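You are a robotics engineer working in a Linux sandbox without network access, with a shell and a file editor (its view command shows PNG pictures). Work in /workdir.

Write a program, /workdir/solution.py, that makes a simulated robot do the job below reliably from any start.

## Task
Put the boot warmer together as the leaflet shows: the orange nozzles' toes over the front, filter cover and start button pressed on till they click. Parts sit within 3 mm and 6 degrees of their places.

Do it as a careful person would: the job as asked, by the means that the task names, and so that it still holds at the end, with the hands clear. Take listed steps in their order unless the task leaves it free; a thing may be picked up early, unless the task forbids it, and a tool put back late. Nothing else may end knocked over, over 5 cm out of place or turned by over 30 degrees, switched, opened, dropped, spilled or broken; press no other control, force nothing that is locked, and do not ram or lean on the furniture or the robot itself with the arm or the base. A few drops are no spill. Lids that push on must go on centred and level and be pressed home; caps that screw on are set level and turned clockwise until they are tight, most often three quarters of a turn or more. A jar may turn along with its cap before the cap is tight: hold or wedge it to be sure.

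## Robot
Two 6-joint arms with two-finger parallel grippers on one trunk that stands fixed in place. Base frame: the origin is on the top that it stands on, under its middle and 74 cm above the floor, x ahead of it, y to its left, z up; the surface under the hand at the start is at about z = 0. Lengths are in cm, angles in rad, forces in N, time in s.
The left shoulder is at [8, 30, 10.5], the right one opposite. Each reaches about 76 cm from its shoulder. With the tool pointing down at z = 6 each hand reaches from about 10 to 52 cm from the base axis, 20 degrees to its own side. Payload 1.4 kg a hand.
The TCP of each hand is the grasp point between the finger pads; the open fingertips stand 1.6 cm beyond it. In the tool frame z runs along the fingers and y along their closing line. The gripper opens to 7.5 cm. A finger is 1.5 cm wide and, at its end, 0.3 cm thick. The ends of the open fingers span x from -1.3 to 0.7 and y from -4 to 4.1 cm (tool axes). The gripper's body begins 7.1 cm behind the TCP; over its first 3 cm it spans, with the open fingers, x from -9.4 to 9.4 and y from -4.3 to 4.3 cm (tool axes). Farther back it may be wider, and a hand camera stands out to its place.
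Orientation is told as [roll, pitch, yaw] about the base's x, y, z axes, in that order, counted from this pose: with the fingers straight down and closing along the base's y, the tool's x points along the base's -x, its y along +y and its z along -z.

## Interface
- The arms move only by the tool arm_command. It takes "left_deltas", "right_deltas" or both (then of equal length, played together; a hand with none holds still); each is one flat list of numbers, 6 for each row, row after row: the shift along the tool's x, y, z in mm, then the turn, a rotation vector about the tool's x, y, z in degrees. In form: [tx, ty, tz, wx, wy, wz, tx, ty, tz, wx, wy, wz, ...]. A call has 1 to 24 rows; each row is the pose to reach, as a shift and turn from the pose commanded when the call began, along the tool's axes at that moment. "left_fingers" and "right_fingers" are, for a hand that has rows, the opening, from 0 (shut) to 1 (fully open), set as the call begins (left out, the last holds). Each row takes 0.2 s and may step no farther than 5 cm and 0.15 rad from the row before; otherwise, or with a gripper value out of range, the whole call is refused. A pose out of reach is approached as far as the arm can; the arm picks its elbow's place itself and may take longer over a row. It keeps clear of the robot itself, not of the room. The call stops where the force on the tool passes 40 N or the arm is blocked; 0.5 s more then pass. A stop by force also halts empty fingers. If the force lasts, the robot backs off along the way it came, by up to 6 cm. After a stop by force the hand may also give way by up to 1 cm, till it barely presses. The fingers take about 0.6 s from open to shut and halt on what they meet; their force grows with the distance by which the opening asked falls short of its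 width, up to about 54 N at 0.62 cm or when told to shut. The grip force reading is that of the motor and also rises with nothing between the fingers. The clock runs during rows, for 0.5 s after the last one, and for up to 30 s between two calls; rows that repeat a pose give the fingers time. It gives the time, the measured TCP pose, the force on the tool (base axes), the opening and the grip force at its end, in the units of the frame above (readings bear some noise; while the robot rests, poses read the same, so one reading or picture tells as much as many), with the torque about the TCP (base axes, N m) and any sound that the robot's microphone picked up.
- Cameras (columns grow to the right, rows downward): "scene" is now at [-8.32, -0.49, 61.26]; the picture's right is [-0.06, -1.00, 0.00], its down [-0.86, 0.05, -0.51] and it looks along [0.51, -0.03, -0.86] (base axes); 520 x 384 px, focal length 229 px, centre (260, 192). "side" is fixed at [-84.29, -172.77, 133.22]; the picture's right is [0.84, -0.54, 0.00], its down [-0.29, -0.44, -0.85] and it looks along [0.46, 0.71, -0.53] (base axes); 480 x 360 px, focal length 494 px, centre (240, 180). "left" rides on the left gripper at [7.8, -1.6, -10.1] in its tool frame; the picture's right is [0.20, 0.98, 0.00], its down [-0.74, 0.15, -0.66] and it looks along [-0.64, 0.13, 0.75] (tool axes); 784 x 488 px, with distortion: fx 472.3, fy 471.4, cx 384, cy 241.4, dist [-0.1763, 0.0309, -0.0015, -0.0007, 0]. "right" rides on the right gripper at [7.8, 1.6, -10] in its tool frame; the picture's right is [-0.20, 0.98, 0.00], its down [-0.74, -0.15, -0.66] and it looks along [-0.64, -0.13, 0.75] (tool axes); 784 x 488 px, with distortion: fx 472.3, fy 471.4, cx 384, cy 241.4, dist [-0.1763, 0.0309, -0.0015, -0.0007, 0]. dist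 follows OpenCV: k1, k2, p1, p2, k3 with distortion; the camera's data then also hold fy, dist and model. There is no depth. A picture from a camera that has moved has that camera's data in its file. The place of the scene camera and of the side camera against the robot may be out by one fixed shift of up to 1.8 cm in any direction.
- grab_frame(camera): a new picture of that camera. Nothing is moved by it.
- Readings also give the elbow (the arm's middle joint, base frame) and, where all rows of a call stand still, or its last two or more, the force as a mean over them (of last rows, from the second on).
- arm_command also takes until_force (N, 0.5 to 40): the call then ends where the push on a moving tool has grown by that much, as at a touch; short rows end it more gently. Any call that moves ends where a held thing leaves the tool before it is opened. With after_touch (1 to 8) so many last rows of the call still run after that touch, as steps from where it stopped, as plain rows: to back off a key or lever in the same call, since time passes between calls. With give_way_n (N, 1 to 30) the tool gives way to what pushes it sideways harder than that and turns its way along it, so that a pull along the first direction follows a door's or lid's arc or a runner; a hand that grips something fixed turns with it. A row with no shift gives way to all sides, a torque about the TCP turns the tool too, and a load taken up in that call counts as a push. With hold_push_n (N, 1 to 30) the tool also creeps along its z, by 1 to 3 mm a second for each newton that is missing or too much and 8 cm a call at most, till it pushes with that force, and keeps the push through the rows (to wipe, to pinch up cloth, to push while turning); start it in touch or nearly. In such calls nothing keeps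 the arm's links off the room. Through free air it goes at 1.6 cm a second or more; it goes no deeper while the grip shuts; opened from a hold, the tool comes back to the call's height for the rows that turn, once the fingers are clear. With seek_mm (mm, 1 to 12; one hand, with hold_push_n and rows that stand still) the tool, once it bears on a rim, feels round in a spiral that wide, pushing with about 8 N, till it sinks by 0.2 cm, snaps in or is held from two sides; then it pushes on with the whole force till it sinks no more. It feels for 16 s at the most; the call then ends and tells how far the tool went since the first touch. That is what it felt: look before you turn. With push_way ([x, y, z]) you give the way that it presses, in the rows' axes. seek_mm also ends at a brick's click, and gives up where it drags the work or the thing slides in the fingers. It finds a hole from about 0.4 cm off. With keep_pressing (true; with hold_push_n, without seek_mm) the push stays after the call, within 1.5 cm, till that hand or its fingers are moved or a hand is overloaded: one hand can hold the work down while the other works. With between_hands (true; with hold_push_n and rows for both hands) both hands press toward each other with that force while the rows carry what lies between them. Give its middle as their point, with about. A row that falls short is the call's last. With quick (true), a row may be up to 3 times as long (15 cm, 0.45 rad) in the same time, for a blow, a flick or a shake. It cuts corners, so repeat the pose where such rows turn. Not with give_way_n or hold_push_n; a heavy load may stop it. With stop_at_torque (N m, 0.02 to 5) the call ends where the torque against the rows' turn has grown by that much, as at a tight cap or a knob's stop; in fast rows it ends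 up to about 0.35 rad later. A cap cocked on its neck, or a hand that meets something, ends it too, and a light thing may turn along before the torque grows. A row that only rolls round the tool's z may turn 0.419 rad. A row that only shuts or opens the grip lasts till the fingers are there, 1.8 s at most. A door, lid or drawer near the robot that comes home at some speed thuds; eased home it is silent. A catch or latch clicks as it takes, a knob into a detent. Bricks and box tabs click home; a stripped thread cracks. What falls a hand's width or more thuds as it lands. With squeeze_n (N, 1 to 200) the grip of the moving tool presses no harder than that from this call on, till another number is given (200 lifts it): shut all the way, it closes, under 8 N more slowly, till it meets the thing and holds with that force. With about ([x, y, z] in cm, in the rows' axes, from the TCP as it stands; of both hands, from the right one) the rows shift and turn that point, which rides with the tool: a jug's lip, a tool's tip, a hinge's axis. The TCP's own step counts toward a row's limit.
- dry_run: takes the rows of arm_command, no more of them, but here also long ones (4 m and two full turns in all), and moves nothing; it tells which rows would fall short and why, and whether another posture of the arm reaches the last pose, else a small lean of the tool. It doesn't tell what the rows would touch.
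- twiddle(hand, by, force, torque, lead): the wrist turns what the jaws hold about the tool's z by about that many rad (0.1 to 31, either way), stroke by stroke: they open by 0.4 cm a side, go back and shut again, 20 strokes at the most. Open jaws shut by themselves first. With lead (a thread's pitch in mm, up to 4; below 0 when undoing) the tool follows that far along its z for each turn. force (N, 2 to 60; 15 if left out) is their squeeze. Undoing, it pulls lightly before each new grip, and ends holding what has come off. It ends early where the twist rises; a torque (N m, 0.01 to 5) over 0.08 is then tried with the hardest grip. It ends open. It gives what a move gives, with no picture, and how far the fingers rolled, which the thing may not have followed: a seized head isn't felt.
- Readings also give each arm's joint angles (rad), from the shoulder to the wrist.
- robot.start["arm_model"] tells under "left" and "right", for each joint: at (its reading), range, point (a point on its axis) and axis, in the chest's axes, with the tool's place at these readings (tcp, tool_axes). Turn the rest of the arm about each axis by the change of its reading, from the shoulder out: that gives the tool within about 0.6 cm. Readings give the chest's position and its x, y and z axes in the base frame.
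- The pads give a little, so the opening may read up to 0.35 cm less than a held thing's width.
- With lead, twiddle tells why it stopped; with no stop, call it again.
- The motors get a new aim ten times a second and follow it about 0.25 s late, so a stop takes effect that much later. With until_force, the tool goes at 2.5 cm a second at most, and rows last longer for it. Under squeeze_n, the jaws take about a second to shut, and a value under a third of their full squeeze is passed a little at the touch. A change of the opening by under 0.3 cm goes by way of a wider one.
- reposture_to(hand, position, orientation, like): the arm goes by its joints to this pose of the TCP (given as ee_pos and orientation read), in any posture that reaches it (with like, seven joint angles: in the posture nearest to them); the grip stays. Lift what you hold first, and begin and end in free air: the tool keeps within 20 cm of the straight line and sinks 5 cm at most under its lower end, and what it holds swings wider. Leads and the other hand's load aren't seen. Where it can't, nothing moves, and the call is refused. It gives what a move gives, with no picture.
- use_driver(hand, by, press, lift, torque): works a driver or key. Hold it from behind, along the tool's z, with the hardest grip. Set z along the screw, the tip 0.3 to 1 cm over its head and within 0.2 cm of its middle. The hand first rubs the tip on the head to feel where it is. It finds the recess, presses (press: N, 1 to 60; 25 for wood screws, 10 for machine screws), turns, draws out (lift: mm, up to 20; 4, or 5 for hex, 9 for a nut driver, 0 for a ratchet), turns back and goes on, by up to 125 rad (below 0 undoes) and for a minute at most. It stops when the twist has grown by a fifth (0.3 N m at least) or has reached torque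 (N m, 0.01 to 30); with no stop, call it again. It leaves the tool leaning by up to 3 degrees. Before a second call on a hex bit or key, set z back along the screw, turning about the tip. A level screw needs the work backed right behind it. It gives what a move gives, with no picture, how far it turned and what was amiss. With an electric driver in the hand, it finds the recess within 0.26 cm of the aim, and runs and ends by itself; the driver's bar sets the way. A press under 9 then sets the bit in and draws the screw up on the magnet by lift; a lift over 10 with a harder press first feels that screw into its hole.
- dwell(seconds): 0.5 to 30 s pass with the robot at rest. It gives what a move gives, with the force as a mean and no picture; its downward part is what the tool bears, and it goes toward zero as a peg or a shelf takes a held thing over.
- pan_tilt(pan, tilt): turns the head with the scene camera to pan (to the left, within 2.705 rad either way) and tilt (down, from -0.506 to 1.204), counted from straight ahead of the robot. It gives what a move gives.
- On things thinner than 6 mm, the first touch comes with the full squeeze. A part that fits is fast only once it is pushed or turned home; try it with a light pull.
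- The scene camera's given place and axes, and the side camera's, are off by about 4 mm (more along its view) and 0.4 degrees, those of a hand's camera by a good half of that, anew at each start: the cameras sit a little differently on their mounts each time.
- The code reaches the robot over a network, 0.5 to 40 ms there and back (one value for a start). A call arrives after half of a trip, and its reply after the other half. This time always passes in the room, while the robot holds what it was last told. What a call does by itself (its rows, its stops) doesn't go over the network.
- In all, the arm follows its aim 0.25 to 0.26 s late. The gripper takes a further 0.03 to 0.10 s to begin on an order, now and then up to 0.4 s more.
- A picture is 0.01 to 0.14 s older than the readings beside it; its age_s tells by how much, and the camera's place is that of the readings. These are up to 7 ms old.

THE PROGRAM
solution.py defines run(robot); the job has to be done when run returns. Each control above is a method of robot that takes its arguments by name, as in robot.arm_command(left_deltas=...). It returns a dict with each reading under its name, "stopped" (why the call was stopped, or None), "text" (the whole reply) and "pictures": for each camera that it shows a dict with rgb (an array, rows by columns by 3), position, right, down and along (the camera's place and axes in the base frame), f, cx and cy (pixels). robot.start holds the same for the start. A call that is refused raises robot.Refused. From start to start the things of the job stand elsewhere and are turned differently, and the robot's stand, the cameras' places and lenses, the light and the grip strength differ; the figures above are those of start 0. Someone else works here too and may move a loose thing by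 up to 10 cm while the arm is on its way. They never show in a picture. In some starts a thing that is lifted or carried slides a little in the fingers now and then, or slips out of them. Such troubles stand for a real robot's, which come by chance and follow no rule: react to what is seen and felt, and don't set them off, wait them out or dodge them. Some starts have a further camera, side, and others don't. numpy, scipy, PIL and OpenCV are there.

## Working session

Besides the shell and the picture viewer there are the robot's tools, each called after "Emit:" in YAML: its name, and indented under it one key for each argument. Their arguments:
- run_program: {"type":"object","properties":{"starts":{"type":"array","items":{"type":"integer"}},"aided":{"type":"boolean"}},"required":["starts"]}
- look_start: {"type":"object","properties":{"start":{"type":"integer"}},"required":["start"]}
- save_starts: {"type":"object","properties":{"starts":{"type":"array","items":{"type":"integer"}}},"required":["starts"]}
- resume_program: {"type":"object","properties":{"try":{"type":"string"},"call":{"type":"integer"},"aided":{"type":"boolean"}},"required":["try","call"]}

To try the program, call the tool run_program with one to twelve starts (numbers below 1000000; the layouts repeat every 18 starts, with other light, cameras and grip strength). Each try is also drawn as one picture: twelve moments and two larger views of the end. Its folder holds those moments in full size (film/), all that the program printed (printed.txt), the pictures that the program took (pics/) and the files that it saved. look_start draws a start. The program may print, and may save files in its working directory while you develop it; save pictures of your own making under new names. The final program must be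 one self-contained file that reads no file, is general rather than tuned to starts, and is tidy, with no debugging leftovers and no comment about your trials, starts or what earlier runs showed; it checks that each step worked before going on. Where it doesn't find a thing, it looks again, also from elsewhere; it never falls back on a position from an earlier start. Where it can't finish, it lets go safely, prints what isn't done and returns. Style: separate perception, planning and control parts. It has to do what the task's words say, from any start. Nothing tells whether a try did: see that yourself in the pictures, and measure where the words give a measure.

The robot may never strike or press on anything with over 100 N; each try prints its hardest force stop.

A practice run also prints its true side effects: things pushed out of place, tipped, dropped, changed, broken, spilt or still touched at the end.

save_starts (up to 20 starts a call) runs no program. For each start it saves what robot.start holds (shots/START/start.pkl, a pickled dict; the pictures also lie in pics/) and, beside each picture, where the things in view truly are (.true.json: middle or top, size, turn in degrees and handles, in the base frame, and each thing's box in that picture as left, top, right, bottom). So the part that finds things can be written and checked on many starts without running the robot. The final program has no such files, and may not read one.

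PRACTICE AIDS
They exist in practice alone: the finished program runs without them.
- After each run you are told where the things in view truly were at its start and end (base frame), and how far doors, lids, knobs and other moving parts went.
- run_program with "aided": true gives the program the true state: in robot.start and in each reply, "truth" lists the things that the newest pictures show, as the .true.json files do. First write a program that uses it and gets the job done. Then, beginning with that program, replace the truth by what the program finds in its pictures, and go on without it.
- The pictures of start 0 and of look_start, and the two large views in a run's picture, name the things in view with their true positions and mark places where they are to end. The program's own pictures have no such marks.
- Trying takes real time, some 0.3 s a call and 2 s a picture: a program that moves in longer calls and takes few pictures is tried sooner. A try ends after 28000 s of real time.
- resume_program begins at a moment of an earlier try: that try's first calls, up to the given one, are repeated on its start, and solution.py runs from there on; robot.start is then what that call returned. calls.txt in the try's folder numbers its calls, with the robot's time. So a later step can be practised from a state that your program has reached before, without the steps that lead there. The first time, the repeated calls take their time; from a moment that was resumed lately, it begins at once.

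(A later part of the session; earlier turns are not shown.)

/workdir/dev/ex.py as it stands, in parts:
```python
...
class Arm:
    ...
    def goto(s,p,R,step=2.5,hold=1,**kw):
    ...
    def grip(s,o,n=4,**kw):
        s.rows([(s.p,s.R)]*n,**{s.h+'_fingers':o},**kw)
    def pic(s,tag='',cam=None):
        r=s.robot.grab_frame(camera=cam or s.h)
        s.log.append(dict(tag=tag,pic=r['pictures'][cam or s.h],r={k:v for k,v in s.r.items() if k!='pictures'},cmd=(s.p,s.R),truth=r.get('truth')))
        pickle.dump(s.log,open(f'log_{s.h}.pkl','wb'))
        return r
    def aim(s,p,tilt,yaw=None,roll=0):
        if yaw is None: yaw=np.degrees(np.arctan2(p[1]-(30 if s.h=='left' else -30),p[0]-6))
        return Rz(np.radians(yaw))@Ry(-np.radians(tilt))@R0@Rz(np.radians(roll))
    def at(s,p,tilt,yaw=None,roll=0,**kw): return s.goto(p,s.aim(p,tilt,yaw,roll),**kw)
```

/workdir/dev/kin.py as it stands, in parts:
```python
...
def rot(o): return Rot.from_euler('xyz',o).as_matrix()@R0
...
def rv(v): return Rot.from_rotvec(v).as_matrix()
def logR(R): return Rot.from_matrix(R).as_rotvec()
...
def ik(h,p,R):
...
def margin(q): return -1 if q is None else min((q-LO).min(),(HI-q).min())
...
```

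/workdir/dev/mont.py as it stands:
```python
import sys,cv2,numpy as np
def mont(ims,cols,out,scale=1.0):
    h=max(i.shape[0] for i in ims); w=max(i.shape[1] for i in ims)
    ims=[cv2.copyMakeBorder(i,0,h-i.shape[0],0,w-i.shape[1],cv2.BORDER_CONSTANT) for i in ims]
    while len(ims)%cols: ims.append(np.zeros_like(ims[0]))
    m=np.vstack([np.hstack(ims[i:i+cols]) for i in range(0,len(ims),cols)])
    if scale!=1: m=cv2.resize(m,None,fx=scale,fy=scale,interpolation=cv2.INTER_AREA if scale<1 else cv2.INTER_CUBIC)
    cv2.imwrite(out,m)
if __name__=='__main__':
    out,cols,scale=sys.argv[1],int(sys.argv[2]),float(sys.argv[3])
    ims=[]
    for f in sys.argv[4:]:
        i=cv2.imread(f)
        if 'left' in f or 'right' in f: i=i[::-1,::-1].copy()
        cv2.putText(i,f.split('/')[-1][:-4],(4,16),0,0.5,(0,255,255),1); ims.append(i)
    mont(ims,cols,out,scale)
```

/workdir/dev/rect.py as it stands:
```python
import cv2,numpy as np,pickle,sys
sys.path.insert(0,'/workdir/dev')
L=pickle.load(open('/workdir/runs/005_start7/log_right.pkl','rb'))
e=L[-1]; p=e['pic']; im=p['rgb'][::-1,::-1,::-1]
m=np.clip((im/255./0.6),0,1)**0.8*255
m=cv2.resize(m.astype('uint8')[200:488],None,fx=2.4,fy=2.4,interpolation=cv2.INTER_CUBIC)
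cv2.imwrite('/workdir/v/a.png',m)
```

View /workdir/v/a.png

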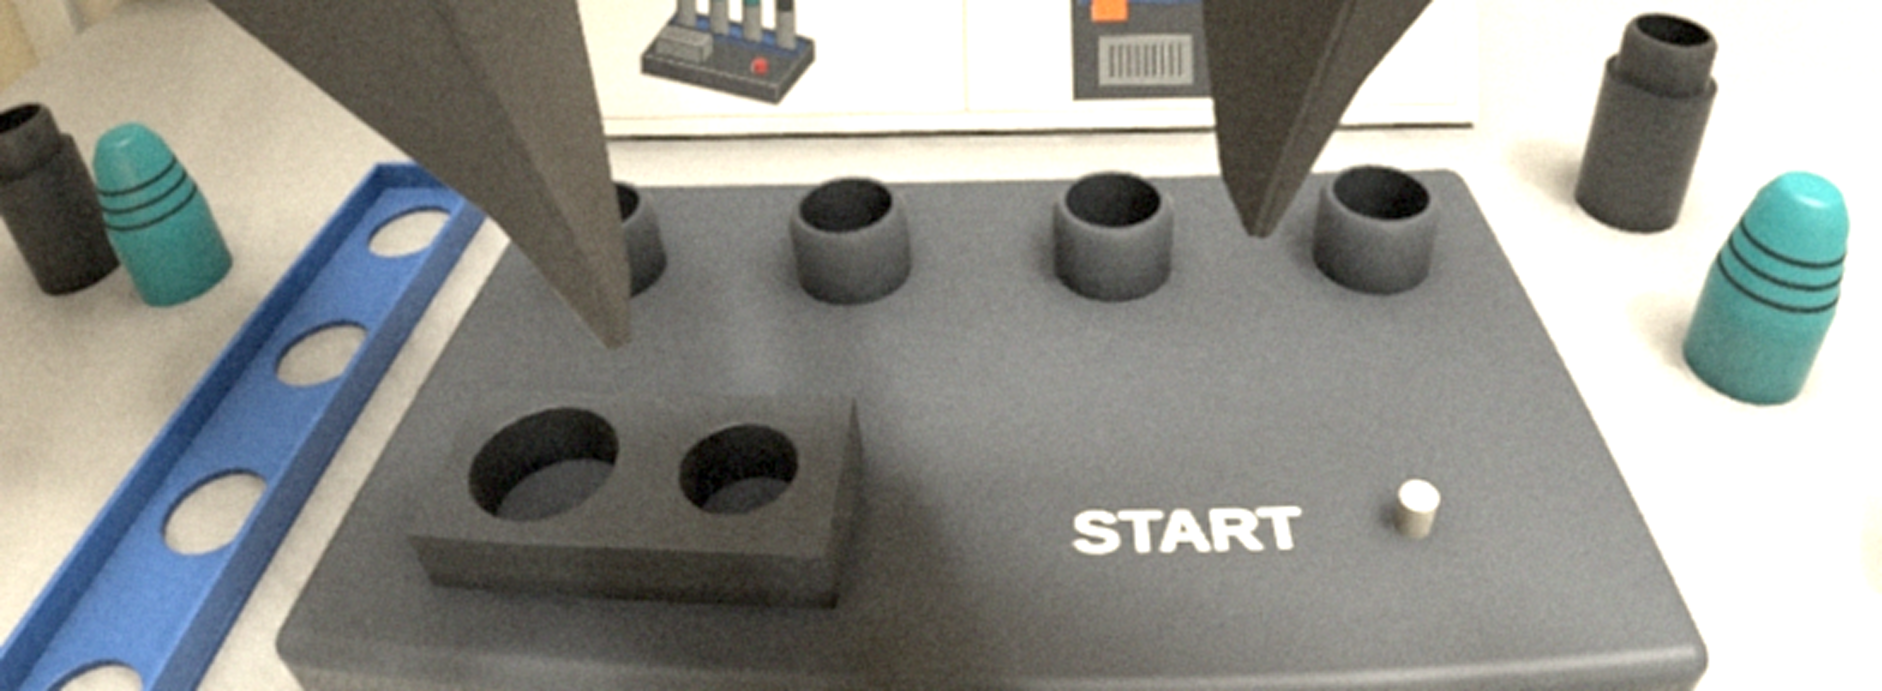

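```bash
cd /workdir; cat >> dev/rect.py <<'E'
from kin import *
K=np.array([[p['f'],0,p['cx']],[0,p['fy'],p['cy']],[0,0,1]]);D=p['dist']
px=lambda a:np.array([783-((a[0]+.5)/2.4-.5),487-(200+(a[1]+.5)/2.4-.5)])
for H in (4.8,5.0):
  U=np.array([px(a) for a in [(280,645),(1705,650),(1455,170),(1628,205),(1748,362),(182,272),(72,268),(1670,30)]])
  X=np.array([(26.9,20.5,H-.1),(26.9,-9.3,H-.1),(44.7,-9.3,H-.1),(49.1,-18.2,0),(40.2,-18.3,0),(45.6,38.2,0),(46,44.2,0),(49.1,-18.2,7.3)])
  Rc=np.array([p['right'],p['down'],p['along']])
  ok,r,t=cv2.solvePnP(X,U,K,D,logR(Rc),-Rc@p['position'],True)
  R=rv(r.ravel());C=-R.T@t.ravel()
  print(np.round(cv2.projectPoints(X,r,t,K,D)[0][:,0]-U,1).tolist(),C-p['position'],np.degrees(logR(R.T@Rc)))
  def bp(a,z):
    n=cv2.undistortPoints(px(a)[None,None],K,D)[0,0];d=R.T@np.r_[n,1];w=C+d*(z-C[2])/d[2]
    return np.round([5.6-w[1],w[0]-35.8],2).tolist()
  print([bp(a,7.2) for a in[(845,203),(1114,198),(1380,192),(1066,198),(1162,198)]],[bp(a,H) for a in[(853,268),(1112,265),(1373,258),(1055,262),(1171,262),(1414,524),(432,585),(835,606),(1075,552),(1298,507)]])
  for z in(1.0,1.2,1.5):print(z,[bp(a,H+z) for a in[(544,463),(470,463),(739,468),(681,468),(1418,496),(410,535),(832,556),(853,397)]])
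E
python3 dev/rect.py
```

```text
[[2.1, 0.2], [-4.7, -2.4], [-0.6, 0.6], [2.9, 1.1], [4.8, 1.0], [-1.1, -0.8], [-4.0, 1.3], [1.1, -0.3]] [-0.18370659 -0.27871666 -0.26249674] [-0.50991277  0.21078087  2.14564226]
[[-3.74, 4.11], [3.55, 4.12], [10.75, 4.1], [2.26, 4.16], [4.83, 4.07]] [[-3.8, 4.31], [3.54, 4.28], [10.94, 4.3], [1.94, 4.46], [5.21, 4.36], [9.52, -5.09], [-11.78, -7.02], [-2.77, -6.99], [2.17, -5.57], [7.08, -4.49]]
1.0 [[-9.8, -4.19], [-11.62, -4.3], [-5.19, -4.15], [-6.51, -4.2], [9.4, -5.16], [-12.19, -6.48], [-2.77, -6.49], [-2.91, -1.89]]
1.2 [[-9.68, -4.37], [-11.48, -4.47], [-5.11, -4.33], [-6.43, -4.37], [9.32, -5.33], [-12.05, -6.63], [-2.72, -6.64], [-2.86, -2.1]]
1.5 [[-9.5, -4.64], [-11.27, -4.74], [-5.01, -4.6], [-6.3, -4.64], [9.19, -5.59], [-11.83, -6.86], [-2.65, -6.87], [-2.79, -2.4]]
[[2.2, 0.2], [-4.9, -2.5], [-0.9, 2.1], [3.2, 1.0], [5.4, 0.3], [-1.4, -1.0], [-4.2, 1.2], [1.0, -0.8]] [-0.01827323 -0.25924834  0.02279137] [-0.52796311  0.65571352  2.13047336]
[[-3.77, 4.27], [3.55, 4.27], [10.8, 4.26], [2.26, 4.32], [4.84, 4.23]] [[-3.77, 4.18], [3.53, 4.15], [10.89, 4.17], [1.94, 4.33], [5.18, 4.23], [9.5, -5.11], [-11.77, -7.02], [-2.77, -6.99], [2.16, -5.58], [7.07, -4.51]]
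1.0 [[-9.77, -4.21], [-11.59, -4.32], [-5.17, -4.17], [-6.5, -4.22], [9.38, -5.17], [-12.17, -6.48], [-2.77, -6.49], [-2.9, -1.94]]
1.2 [[-9.65, -4.39], [-11.45, -4.49], [-5.1, -4.35], [-6.41, -4.39], [9.3, -5.34], [-12.03, -6.63], [-2.72, -6.64], [-2.85, -2.14]]
1.5 [[-9.47, -4.65], [-11.25, -4.76], [-5.0, -4.62], [-6.28, -4.66], [9.17, -5.59], [-11.81, -6.86], [-2.66, -6.87], [-2.78, -2.44]]
```

```bash
cd /workdir; cat > solution.py <<'E'
import sys; sys.path.insert(0,'/workdir/dev')
from ex import *
import io,contextlib
def run(robot):
  with open('out.txt','w') as f, contextlib.redirect_stdout(f):
    L=Arm(robot,'left');R=Arm(robot,'right')
    L.at([40,30,24],30); R.at([40,-30,24],30)
    R.at([40,-45,30],50)
    for o in (1,0.5,0):
        R.grip(o); R.pic('fing')
    R.grip(1)
    L.at([40,45,30],50)
    for o in (1,0.5,0):
        L.grip(o); L.pic('fing')
    L.grip(1)
    # right hand seen from its side by the left camera
    R.at([36,-22,24],40,0)
    L.at([30,14,27],45,-80); L.pic('side')
    R.at([36,-15,24],40,0,90); L.pic('front')
    R.at([36,-15,24],40,0,-90); L.pic('back')
    L.at([36,30,24],30); R.at([36,-30,24],30)
    def look(A,tgt,d,tilt,dyaw,roll=0,tag='part',zmin=9):
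        tgt=np.array(tgt,float)
        y=np.degrees(np.arctan2(tgt[1]-(30 if A.h=='left' else -30),tgt[0]-6))
        Rm=A.aim(tgt,tilt,y+dyaw,roll)
        cam=np.array([7.8,-1.6 if A.h=='left' else 1.6,-10.1]); ax=np.array([-0.52,0.11 if A.h=='left' else -0.11,0.85])
        p=tgt-Rm@(cam+ax*d)
        if p[2]<zmin or margin(ik(A.h,p,Rm))<0.03: print('skip',p); return
        A.goto(p,Rm,step=3.5); A.pic(tag)
    for tgt,d,tilt,dyaw in [((30,-23,3),24,15,0),((30,-23,3),22,5,50),((30,-23,3),22,5,-50),((30,-23,3),22,5,-100),((30,-23,3),22,5,100),((20,-22,2),22,0,0),((20,-22,2),22,0,-80),
        ((38,-38,2),23,10,0),((38,-38,2),23,10,70),((44,-18,3),24,18,0),((44,-18,3),24,18,-40)]:
        look(R,tgt,d,tilt,dyaw)
    R.at([36,-30,24],30)
    for tgt,d,tilt,dyaw in [((33,42,1),23,5,0),((38,29,1),28,5,0),((38,29,1),28,5,60),((38,29,1),28,5,-60),((45,41,3),25,20,0)]:
        look(L,tgt,d,tilt,dyaw)
    L.at([30,30,24],30)
    for tgt,d,tilt,dyaw in [((18,4,6),28,20,0),((14,8,6),30,15,30)]:
        look(L,tgt,d,tilt,dyaw,zmin=13)
E
```

```text
(no output)
```

Emit:
run_program:
  starts: [7]

```text
start 7: the program ran to its end; ended at 99 s after 65 calls; force stops 0; side effects: none; picture: runs/006_start7/film.png
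truly, at the start (base frame, cm): boot warmer base middle [35.8, 5.6, 3.6], turned -90.0 degrees; drip pan middle [37.6, 28.8, 0.8], turned 0.0 degrees; long grey tube middle [11.6, 12.7, 5.2], turned -112.0 degrees; long grey tube middle [25.9, 49.6, 5.2], turned -22.0 degrees; long grey tube middle [18.2, 3.5, 5.2], turned -48.0 degrees; long grey tube middle [10.7, -5.8, 5.2], turned -57.0 degrees; short black tube middle [46.0, 44.2, 3.7], turned 9.0 degrees; orange boot nozzle middle [17.6, 34.7, 3.2], turned -98.0 degrees; teal glove nozzle middle [45.6, 38.2, 3.4], turned -93.0 degrees; short black tube middle [49.1, -18.2, 3.7], turned 51.0 degrees; orange boot nozzle middle [29.8, -22.6, 3.2], turned -30.0 degrees; teal glove nozzle middle [40.2, -18.3, 3.4], turned 130.0 degrees; air filter middle [19.1, -15.8, 1.6], turned -73.0 degrees; cedar cartridge middle [21.5, -28.4, 1.6], turned 90.0 degrees; filter cover middle [37.7, -37.7, 1.9], turned -93.0 degrees; start button middle [33.5, 41.5, 0.9], turned 3.0 degrees
truly, at the end (base frame, cm): boot warmer base middle [35.8, 5.6, 3.6], turned -90.0 degrees; drip pan middle [37.6, 28.8, 0.8], turned 0.0 degrees; long grey tube middle [11.6, 12.7, 5.2], turned -112.0 degrees; long grey tube middle [25.9, 49.6, 5.2], turned -22.0 degrees; long grey tube middle [18.2, 3.5, 5.2], turned -48.0 degrees; long grey tube middle [10.7, -5.8, 5.2], turned -57.0 degrees; short black tube middle [46.0, 44.2, 3.7], turned 9.0 degrees; orange boot nozzle middle [17.6, 34.7, 3.2], turned -98.0 degrees; teal glove nozzle middle [45.6, 38.2, 3.4], turned -93.0 degrees; short black tube middle [49.1, -18.2, 3.7], turned 51.0 degrees; orange boot nozzle middle [29.8, -22.6, 3.2], turned -30.0 degrees; teal glove nozzle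 middle [40.2, -18.3, 3.4], turned 130.0 degrees; air filter middle [19.1, -15.8, 1.6], turned -73.0 degrees; cedar cartridge middle [21.5, -28.4, 1.6], turned 90.0 degrees; filter cover middle [37.7, -37.7, 1.9], turned -93.0 degrees; start button middle [33.5, 41.5, 0.9], turned 3.0 degrees
```

```bash
cd /workdir; grep -v cmd runs/006_start7/out.txt; P=($(ls runs/006_start7/pics/*.png | grep -v 000_)); echo ${#P[@]}; python3 dev/mont.py v/a.png 2 1 ${P[@]:0:3} ${P[@]:6:3}; python3 dev/mont.py v/b.png 4 0.6 ${P[@]:9}
```

```text
skip [ 4.08420225 14.10558395 18.85646917]
26
```

View /workdir/v/a.png

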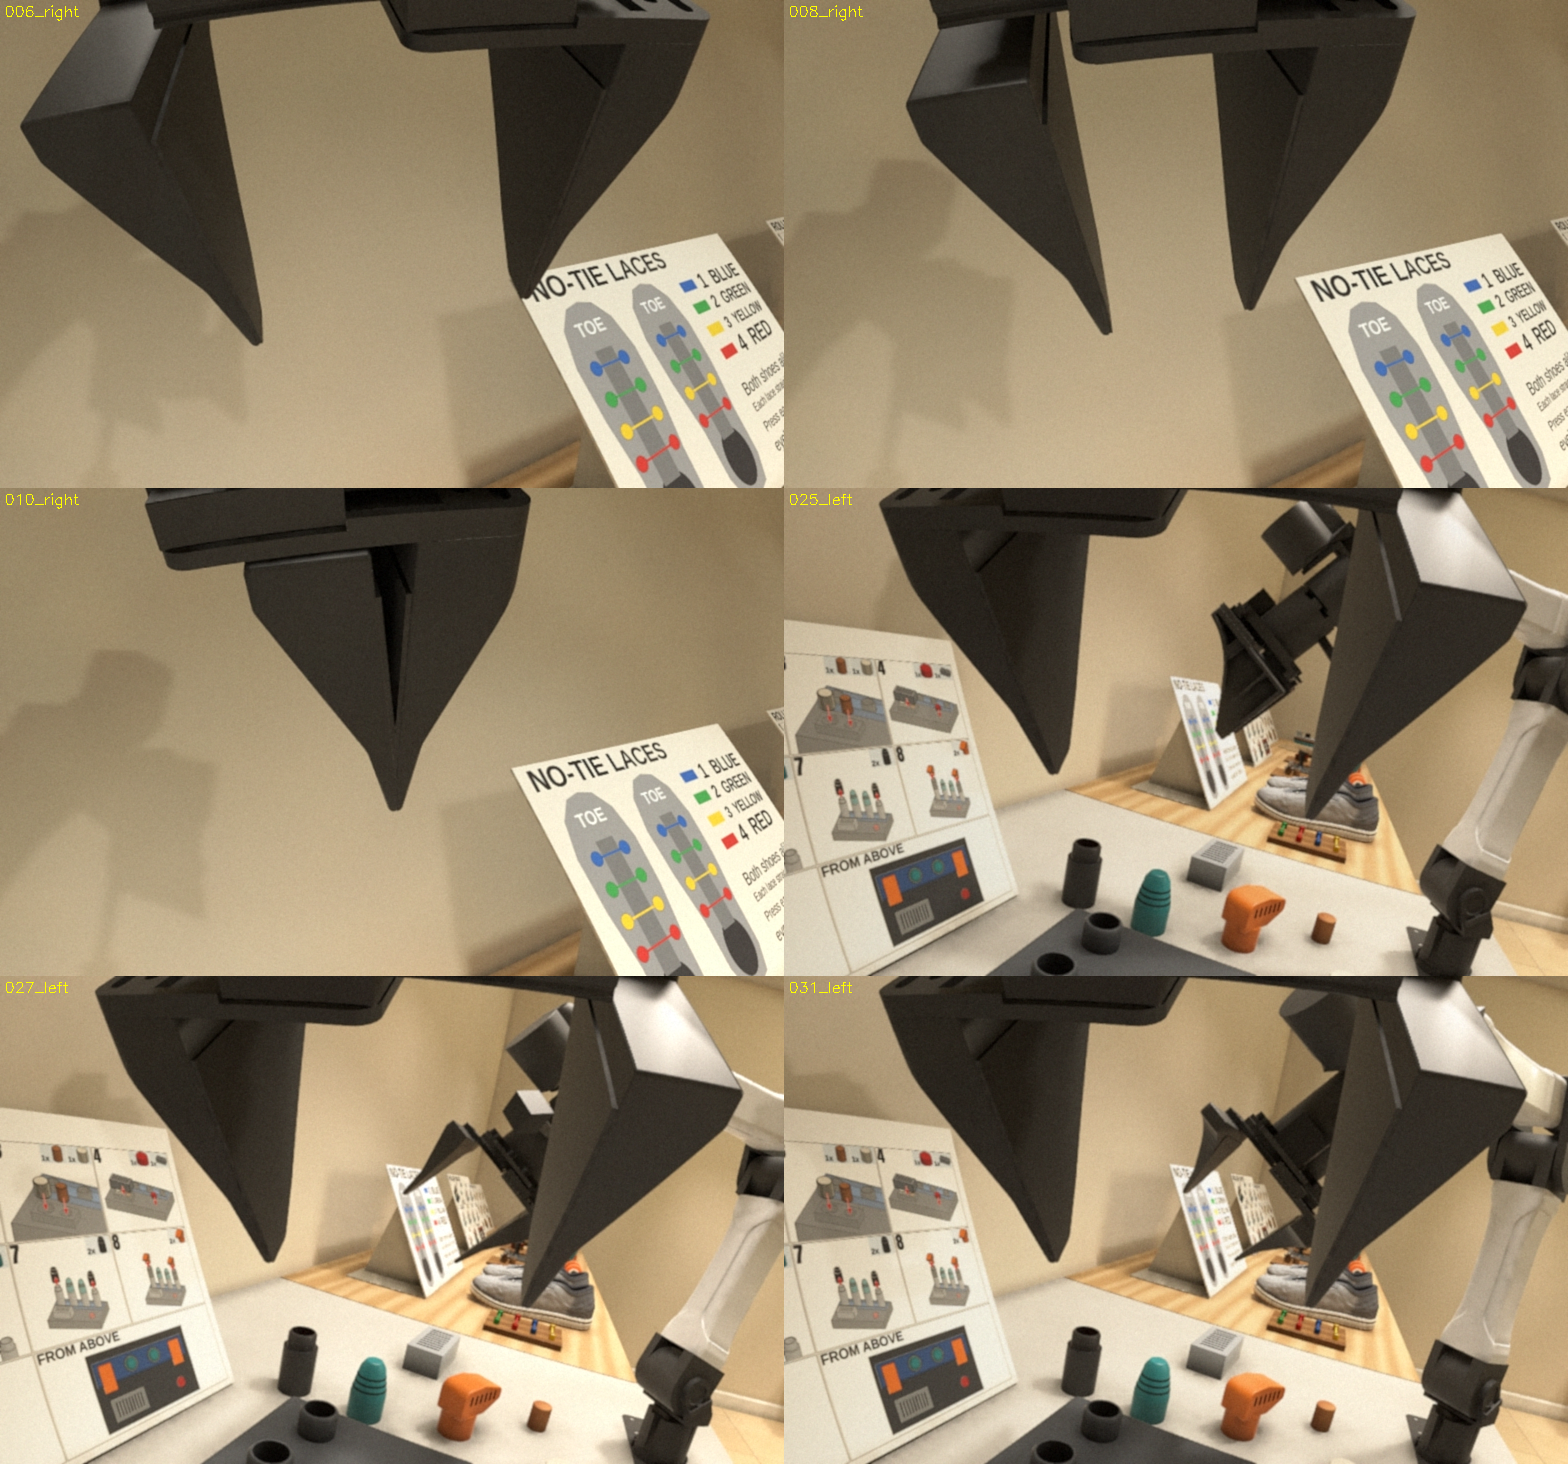

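View /workdir/v/b.png

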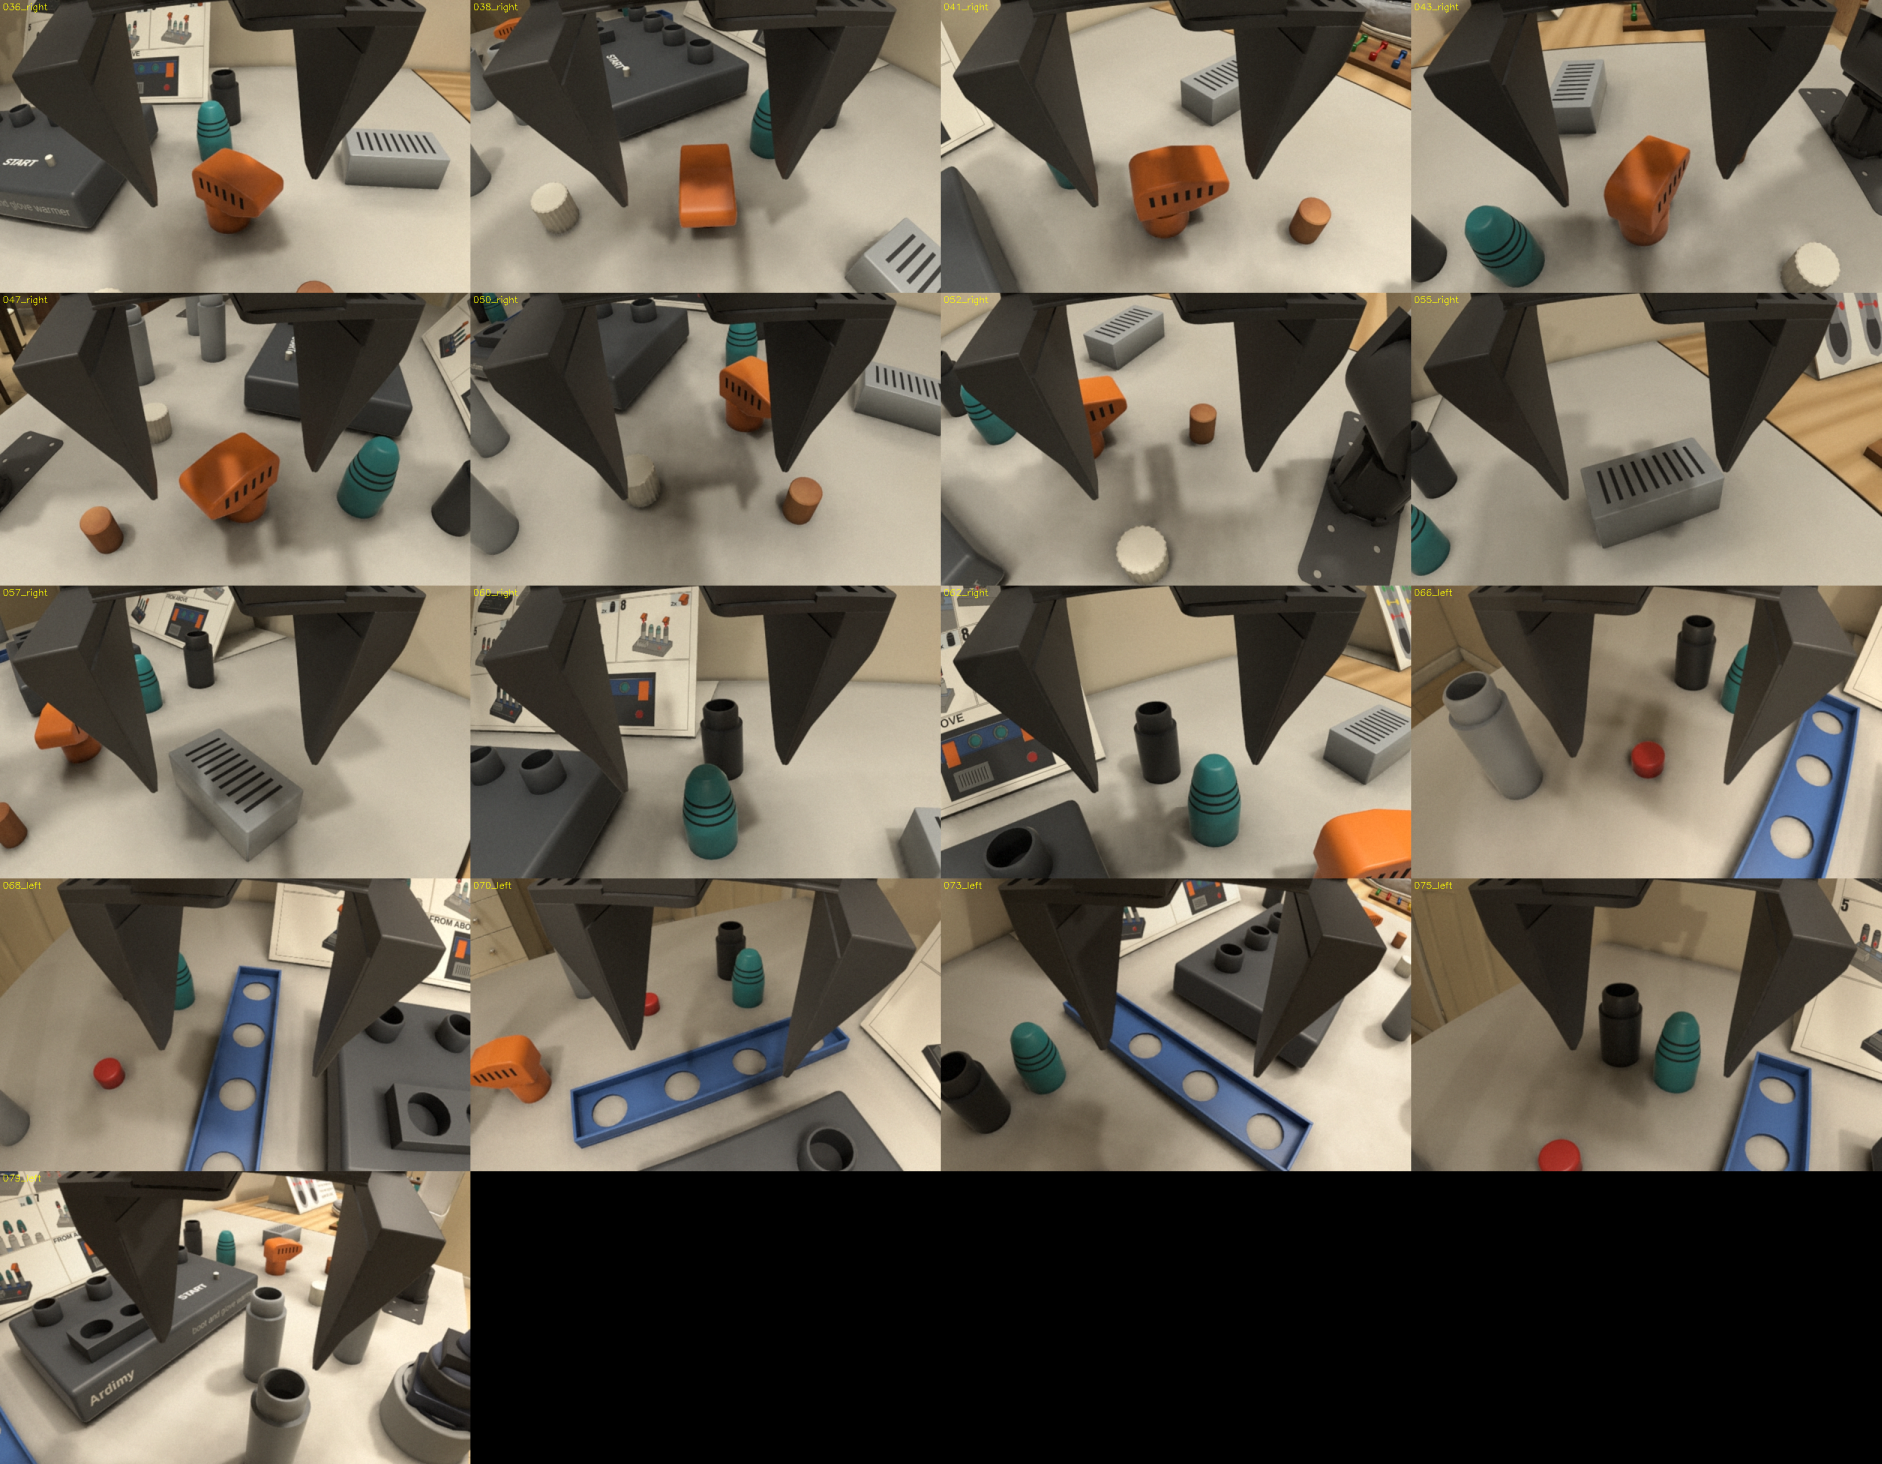

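```bash
cd /workdir; cat > dev/fing.py <<'E'
import pickle,cv2,numpy as np
from kin import *
L=pickle.load(open('/workdir/runs/006_start7/log_right.pkl','rb'))
p=L[0]['pic'];r=L[0]['r']
K=np.array([[p['f'],0,p['cx']],[0,p['fy'],p['cy']],[0,0,1]]);D=p['dist']
Rt=rot(r['right_orientation']);Rc=Rt.T@np.array([p['right'],p['down'],p['along']]).T;C=Rt.T@(p['position']-r['right_ee_pos'])
print(C,Rc.T,[l['r']['right_opening'] for l in L[:3]])
F={'tip+':(1,[(258,345),(324,333),(393,322)]),'A+':(1,[(20,125),(123,103),(245,78)]),'B+':(1,[(41,162),(137,141),(253,121)]),'knee+':(1,[(207,293),(285,280),(366,263)]),'in+':(1,[(130,101),(243,82),(372,61)]),'in2+':(1,[(153,141),(261,124),(381,108)]),
'tip-':(-1,[(526,298),(465,310),(398,322)]),'back-':(-1,[(509,272),(453,282)]),'knee-':(-1,[(562,237),(493,247),(421,257)]),'B-':(-1,[(669,112),(602,111),(513,107)]),'plate':(-1,[(405,47),(294,62),(170,80)]),'plate2':(-1,[(709,15),(631,15),(530,14)])}
for k,(s,U) in F.items():
    A=np.zeros((3,3));b=np.zeros(3)
    for u,o in zip(U,(7.5,3.75,0)):
        n=cv2.undistortPoints(np.array([[[783.-u[0],487.-u[1]]]]),K,D)[0,0];d=Rc@np.r_[n,1];d/=np.linalg.norm(d)
        M=np.eye(3)-np.outer(d,d);A+=M;b+=M@(C-[0,s*o/2,0])
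    print(k,np.round(np.linalg.solve(A,b),2))
a=cv2.imread('/workdir/runs/006_start7/pics/025_left.png')[::-1,::-1][10:270,400:600]
b=cv2.imread('/workdir/runs/006_start7/pics/025_left.png')[::-1,::-1][380:480,420:520]
c=cv2.imread('/workdir/runs/006_start7/pics/041_right.png')[::-1,::-1][220:420,290:490]
d=cv2.imread('/workdir/runs/006_start7/pics/060_right.png')[::-1,::-1][175:465,330:480]
rs=lambda i:cv2.resize(i,(int(i.shape[1]*560/i.shape[0]),560),interpolation=cv2.INTER_CUBIC)
g=lambda i:((i/255.)**0.6*255).astype('uint8')
cv2.imwrite('/workdir/v/a.png',np.hstack([rs(g(a)),rs(b),rs(c),rs(g(d))]))
E
cd dev; python3 fing.py
```

```text
[  7.76906415   1.6534777  -10.03197656] [[-2.03177544e-01  9.79131341e-01 -6.65625731e-04]
 [-7.38464292e-01 -1.53659766e-01 -6.56452935e-01]
 [-6.42901506e-01 -1.32748254e-01  7.54362277e-01]] [7.5, 3.79, 0.0]
tip+ [0.92 0.43 1.19]
A+ [ 1.01  2.66 -6.49]
B+ [ 0.98  2.71 -5.71]
knee+ [ 0.88  1.02 -1.41]
in+ [ 1.09  0.72 -6.55]
in2+ [ 1.13  0.61 -5.76]
tip- [1.05 0.29 1.03]
back- [-0.52  0.09  1.84]
knee- [ 0.74 -0.34 -1.17]
B- [ 0.65 -2.09 -4.95]
plate [ 0.73  3.81 -6.58]
plate2 [ 0.87 -1.94 -7.1 ]
```

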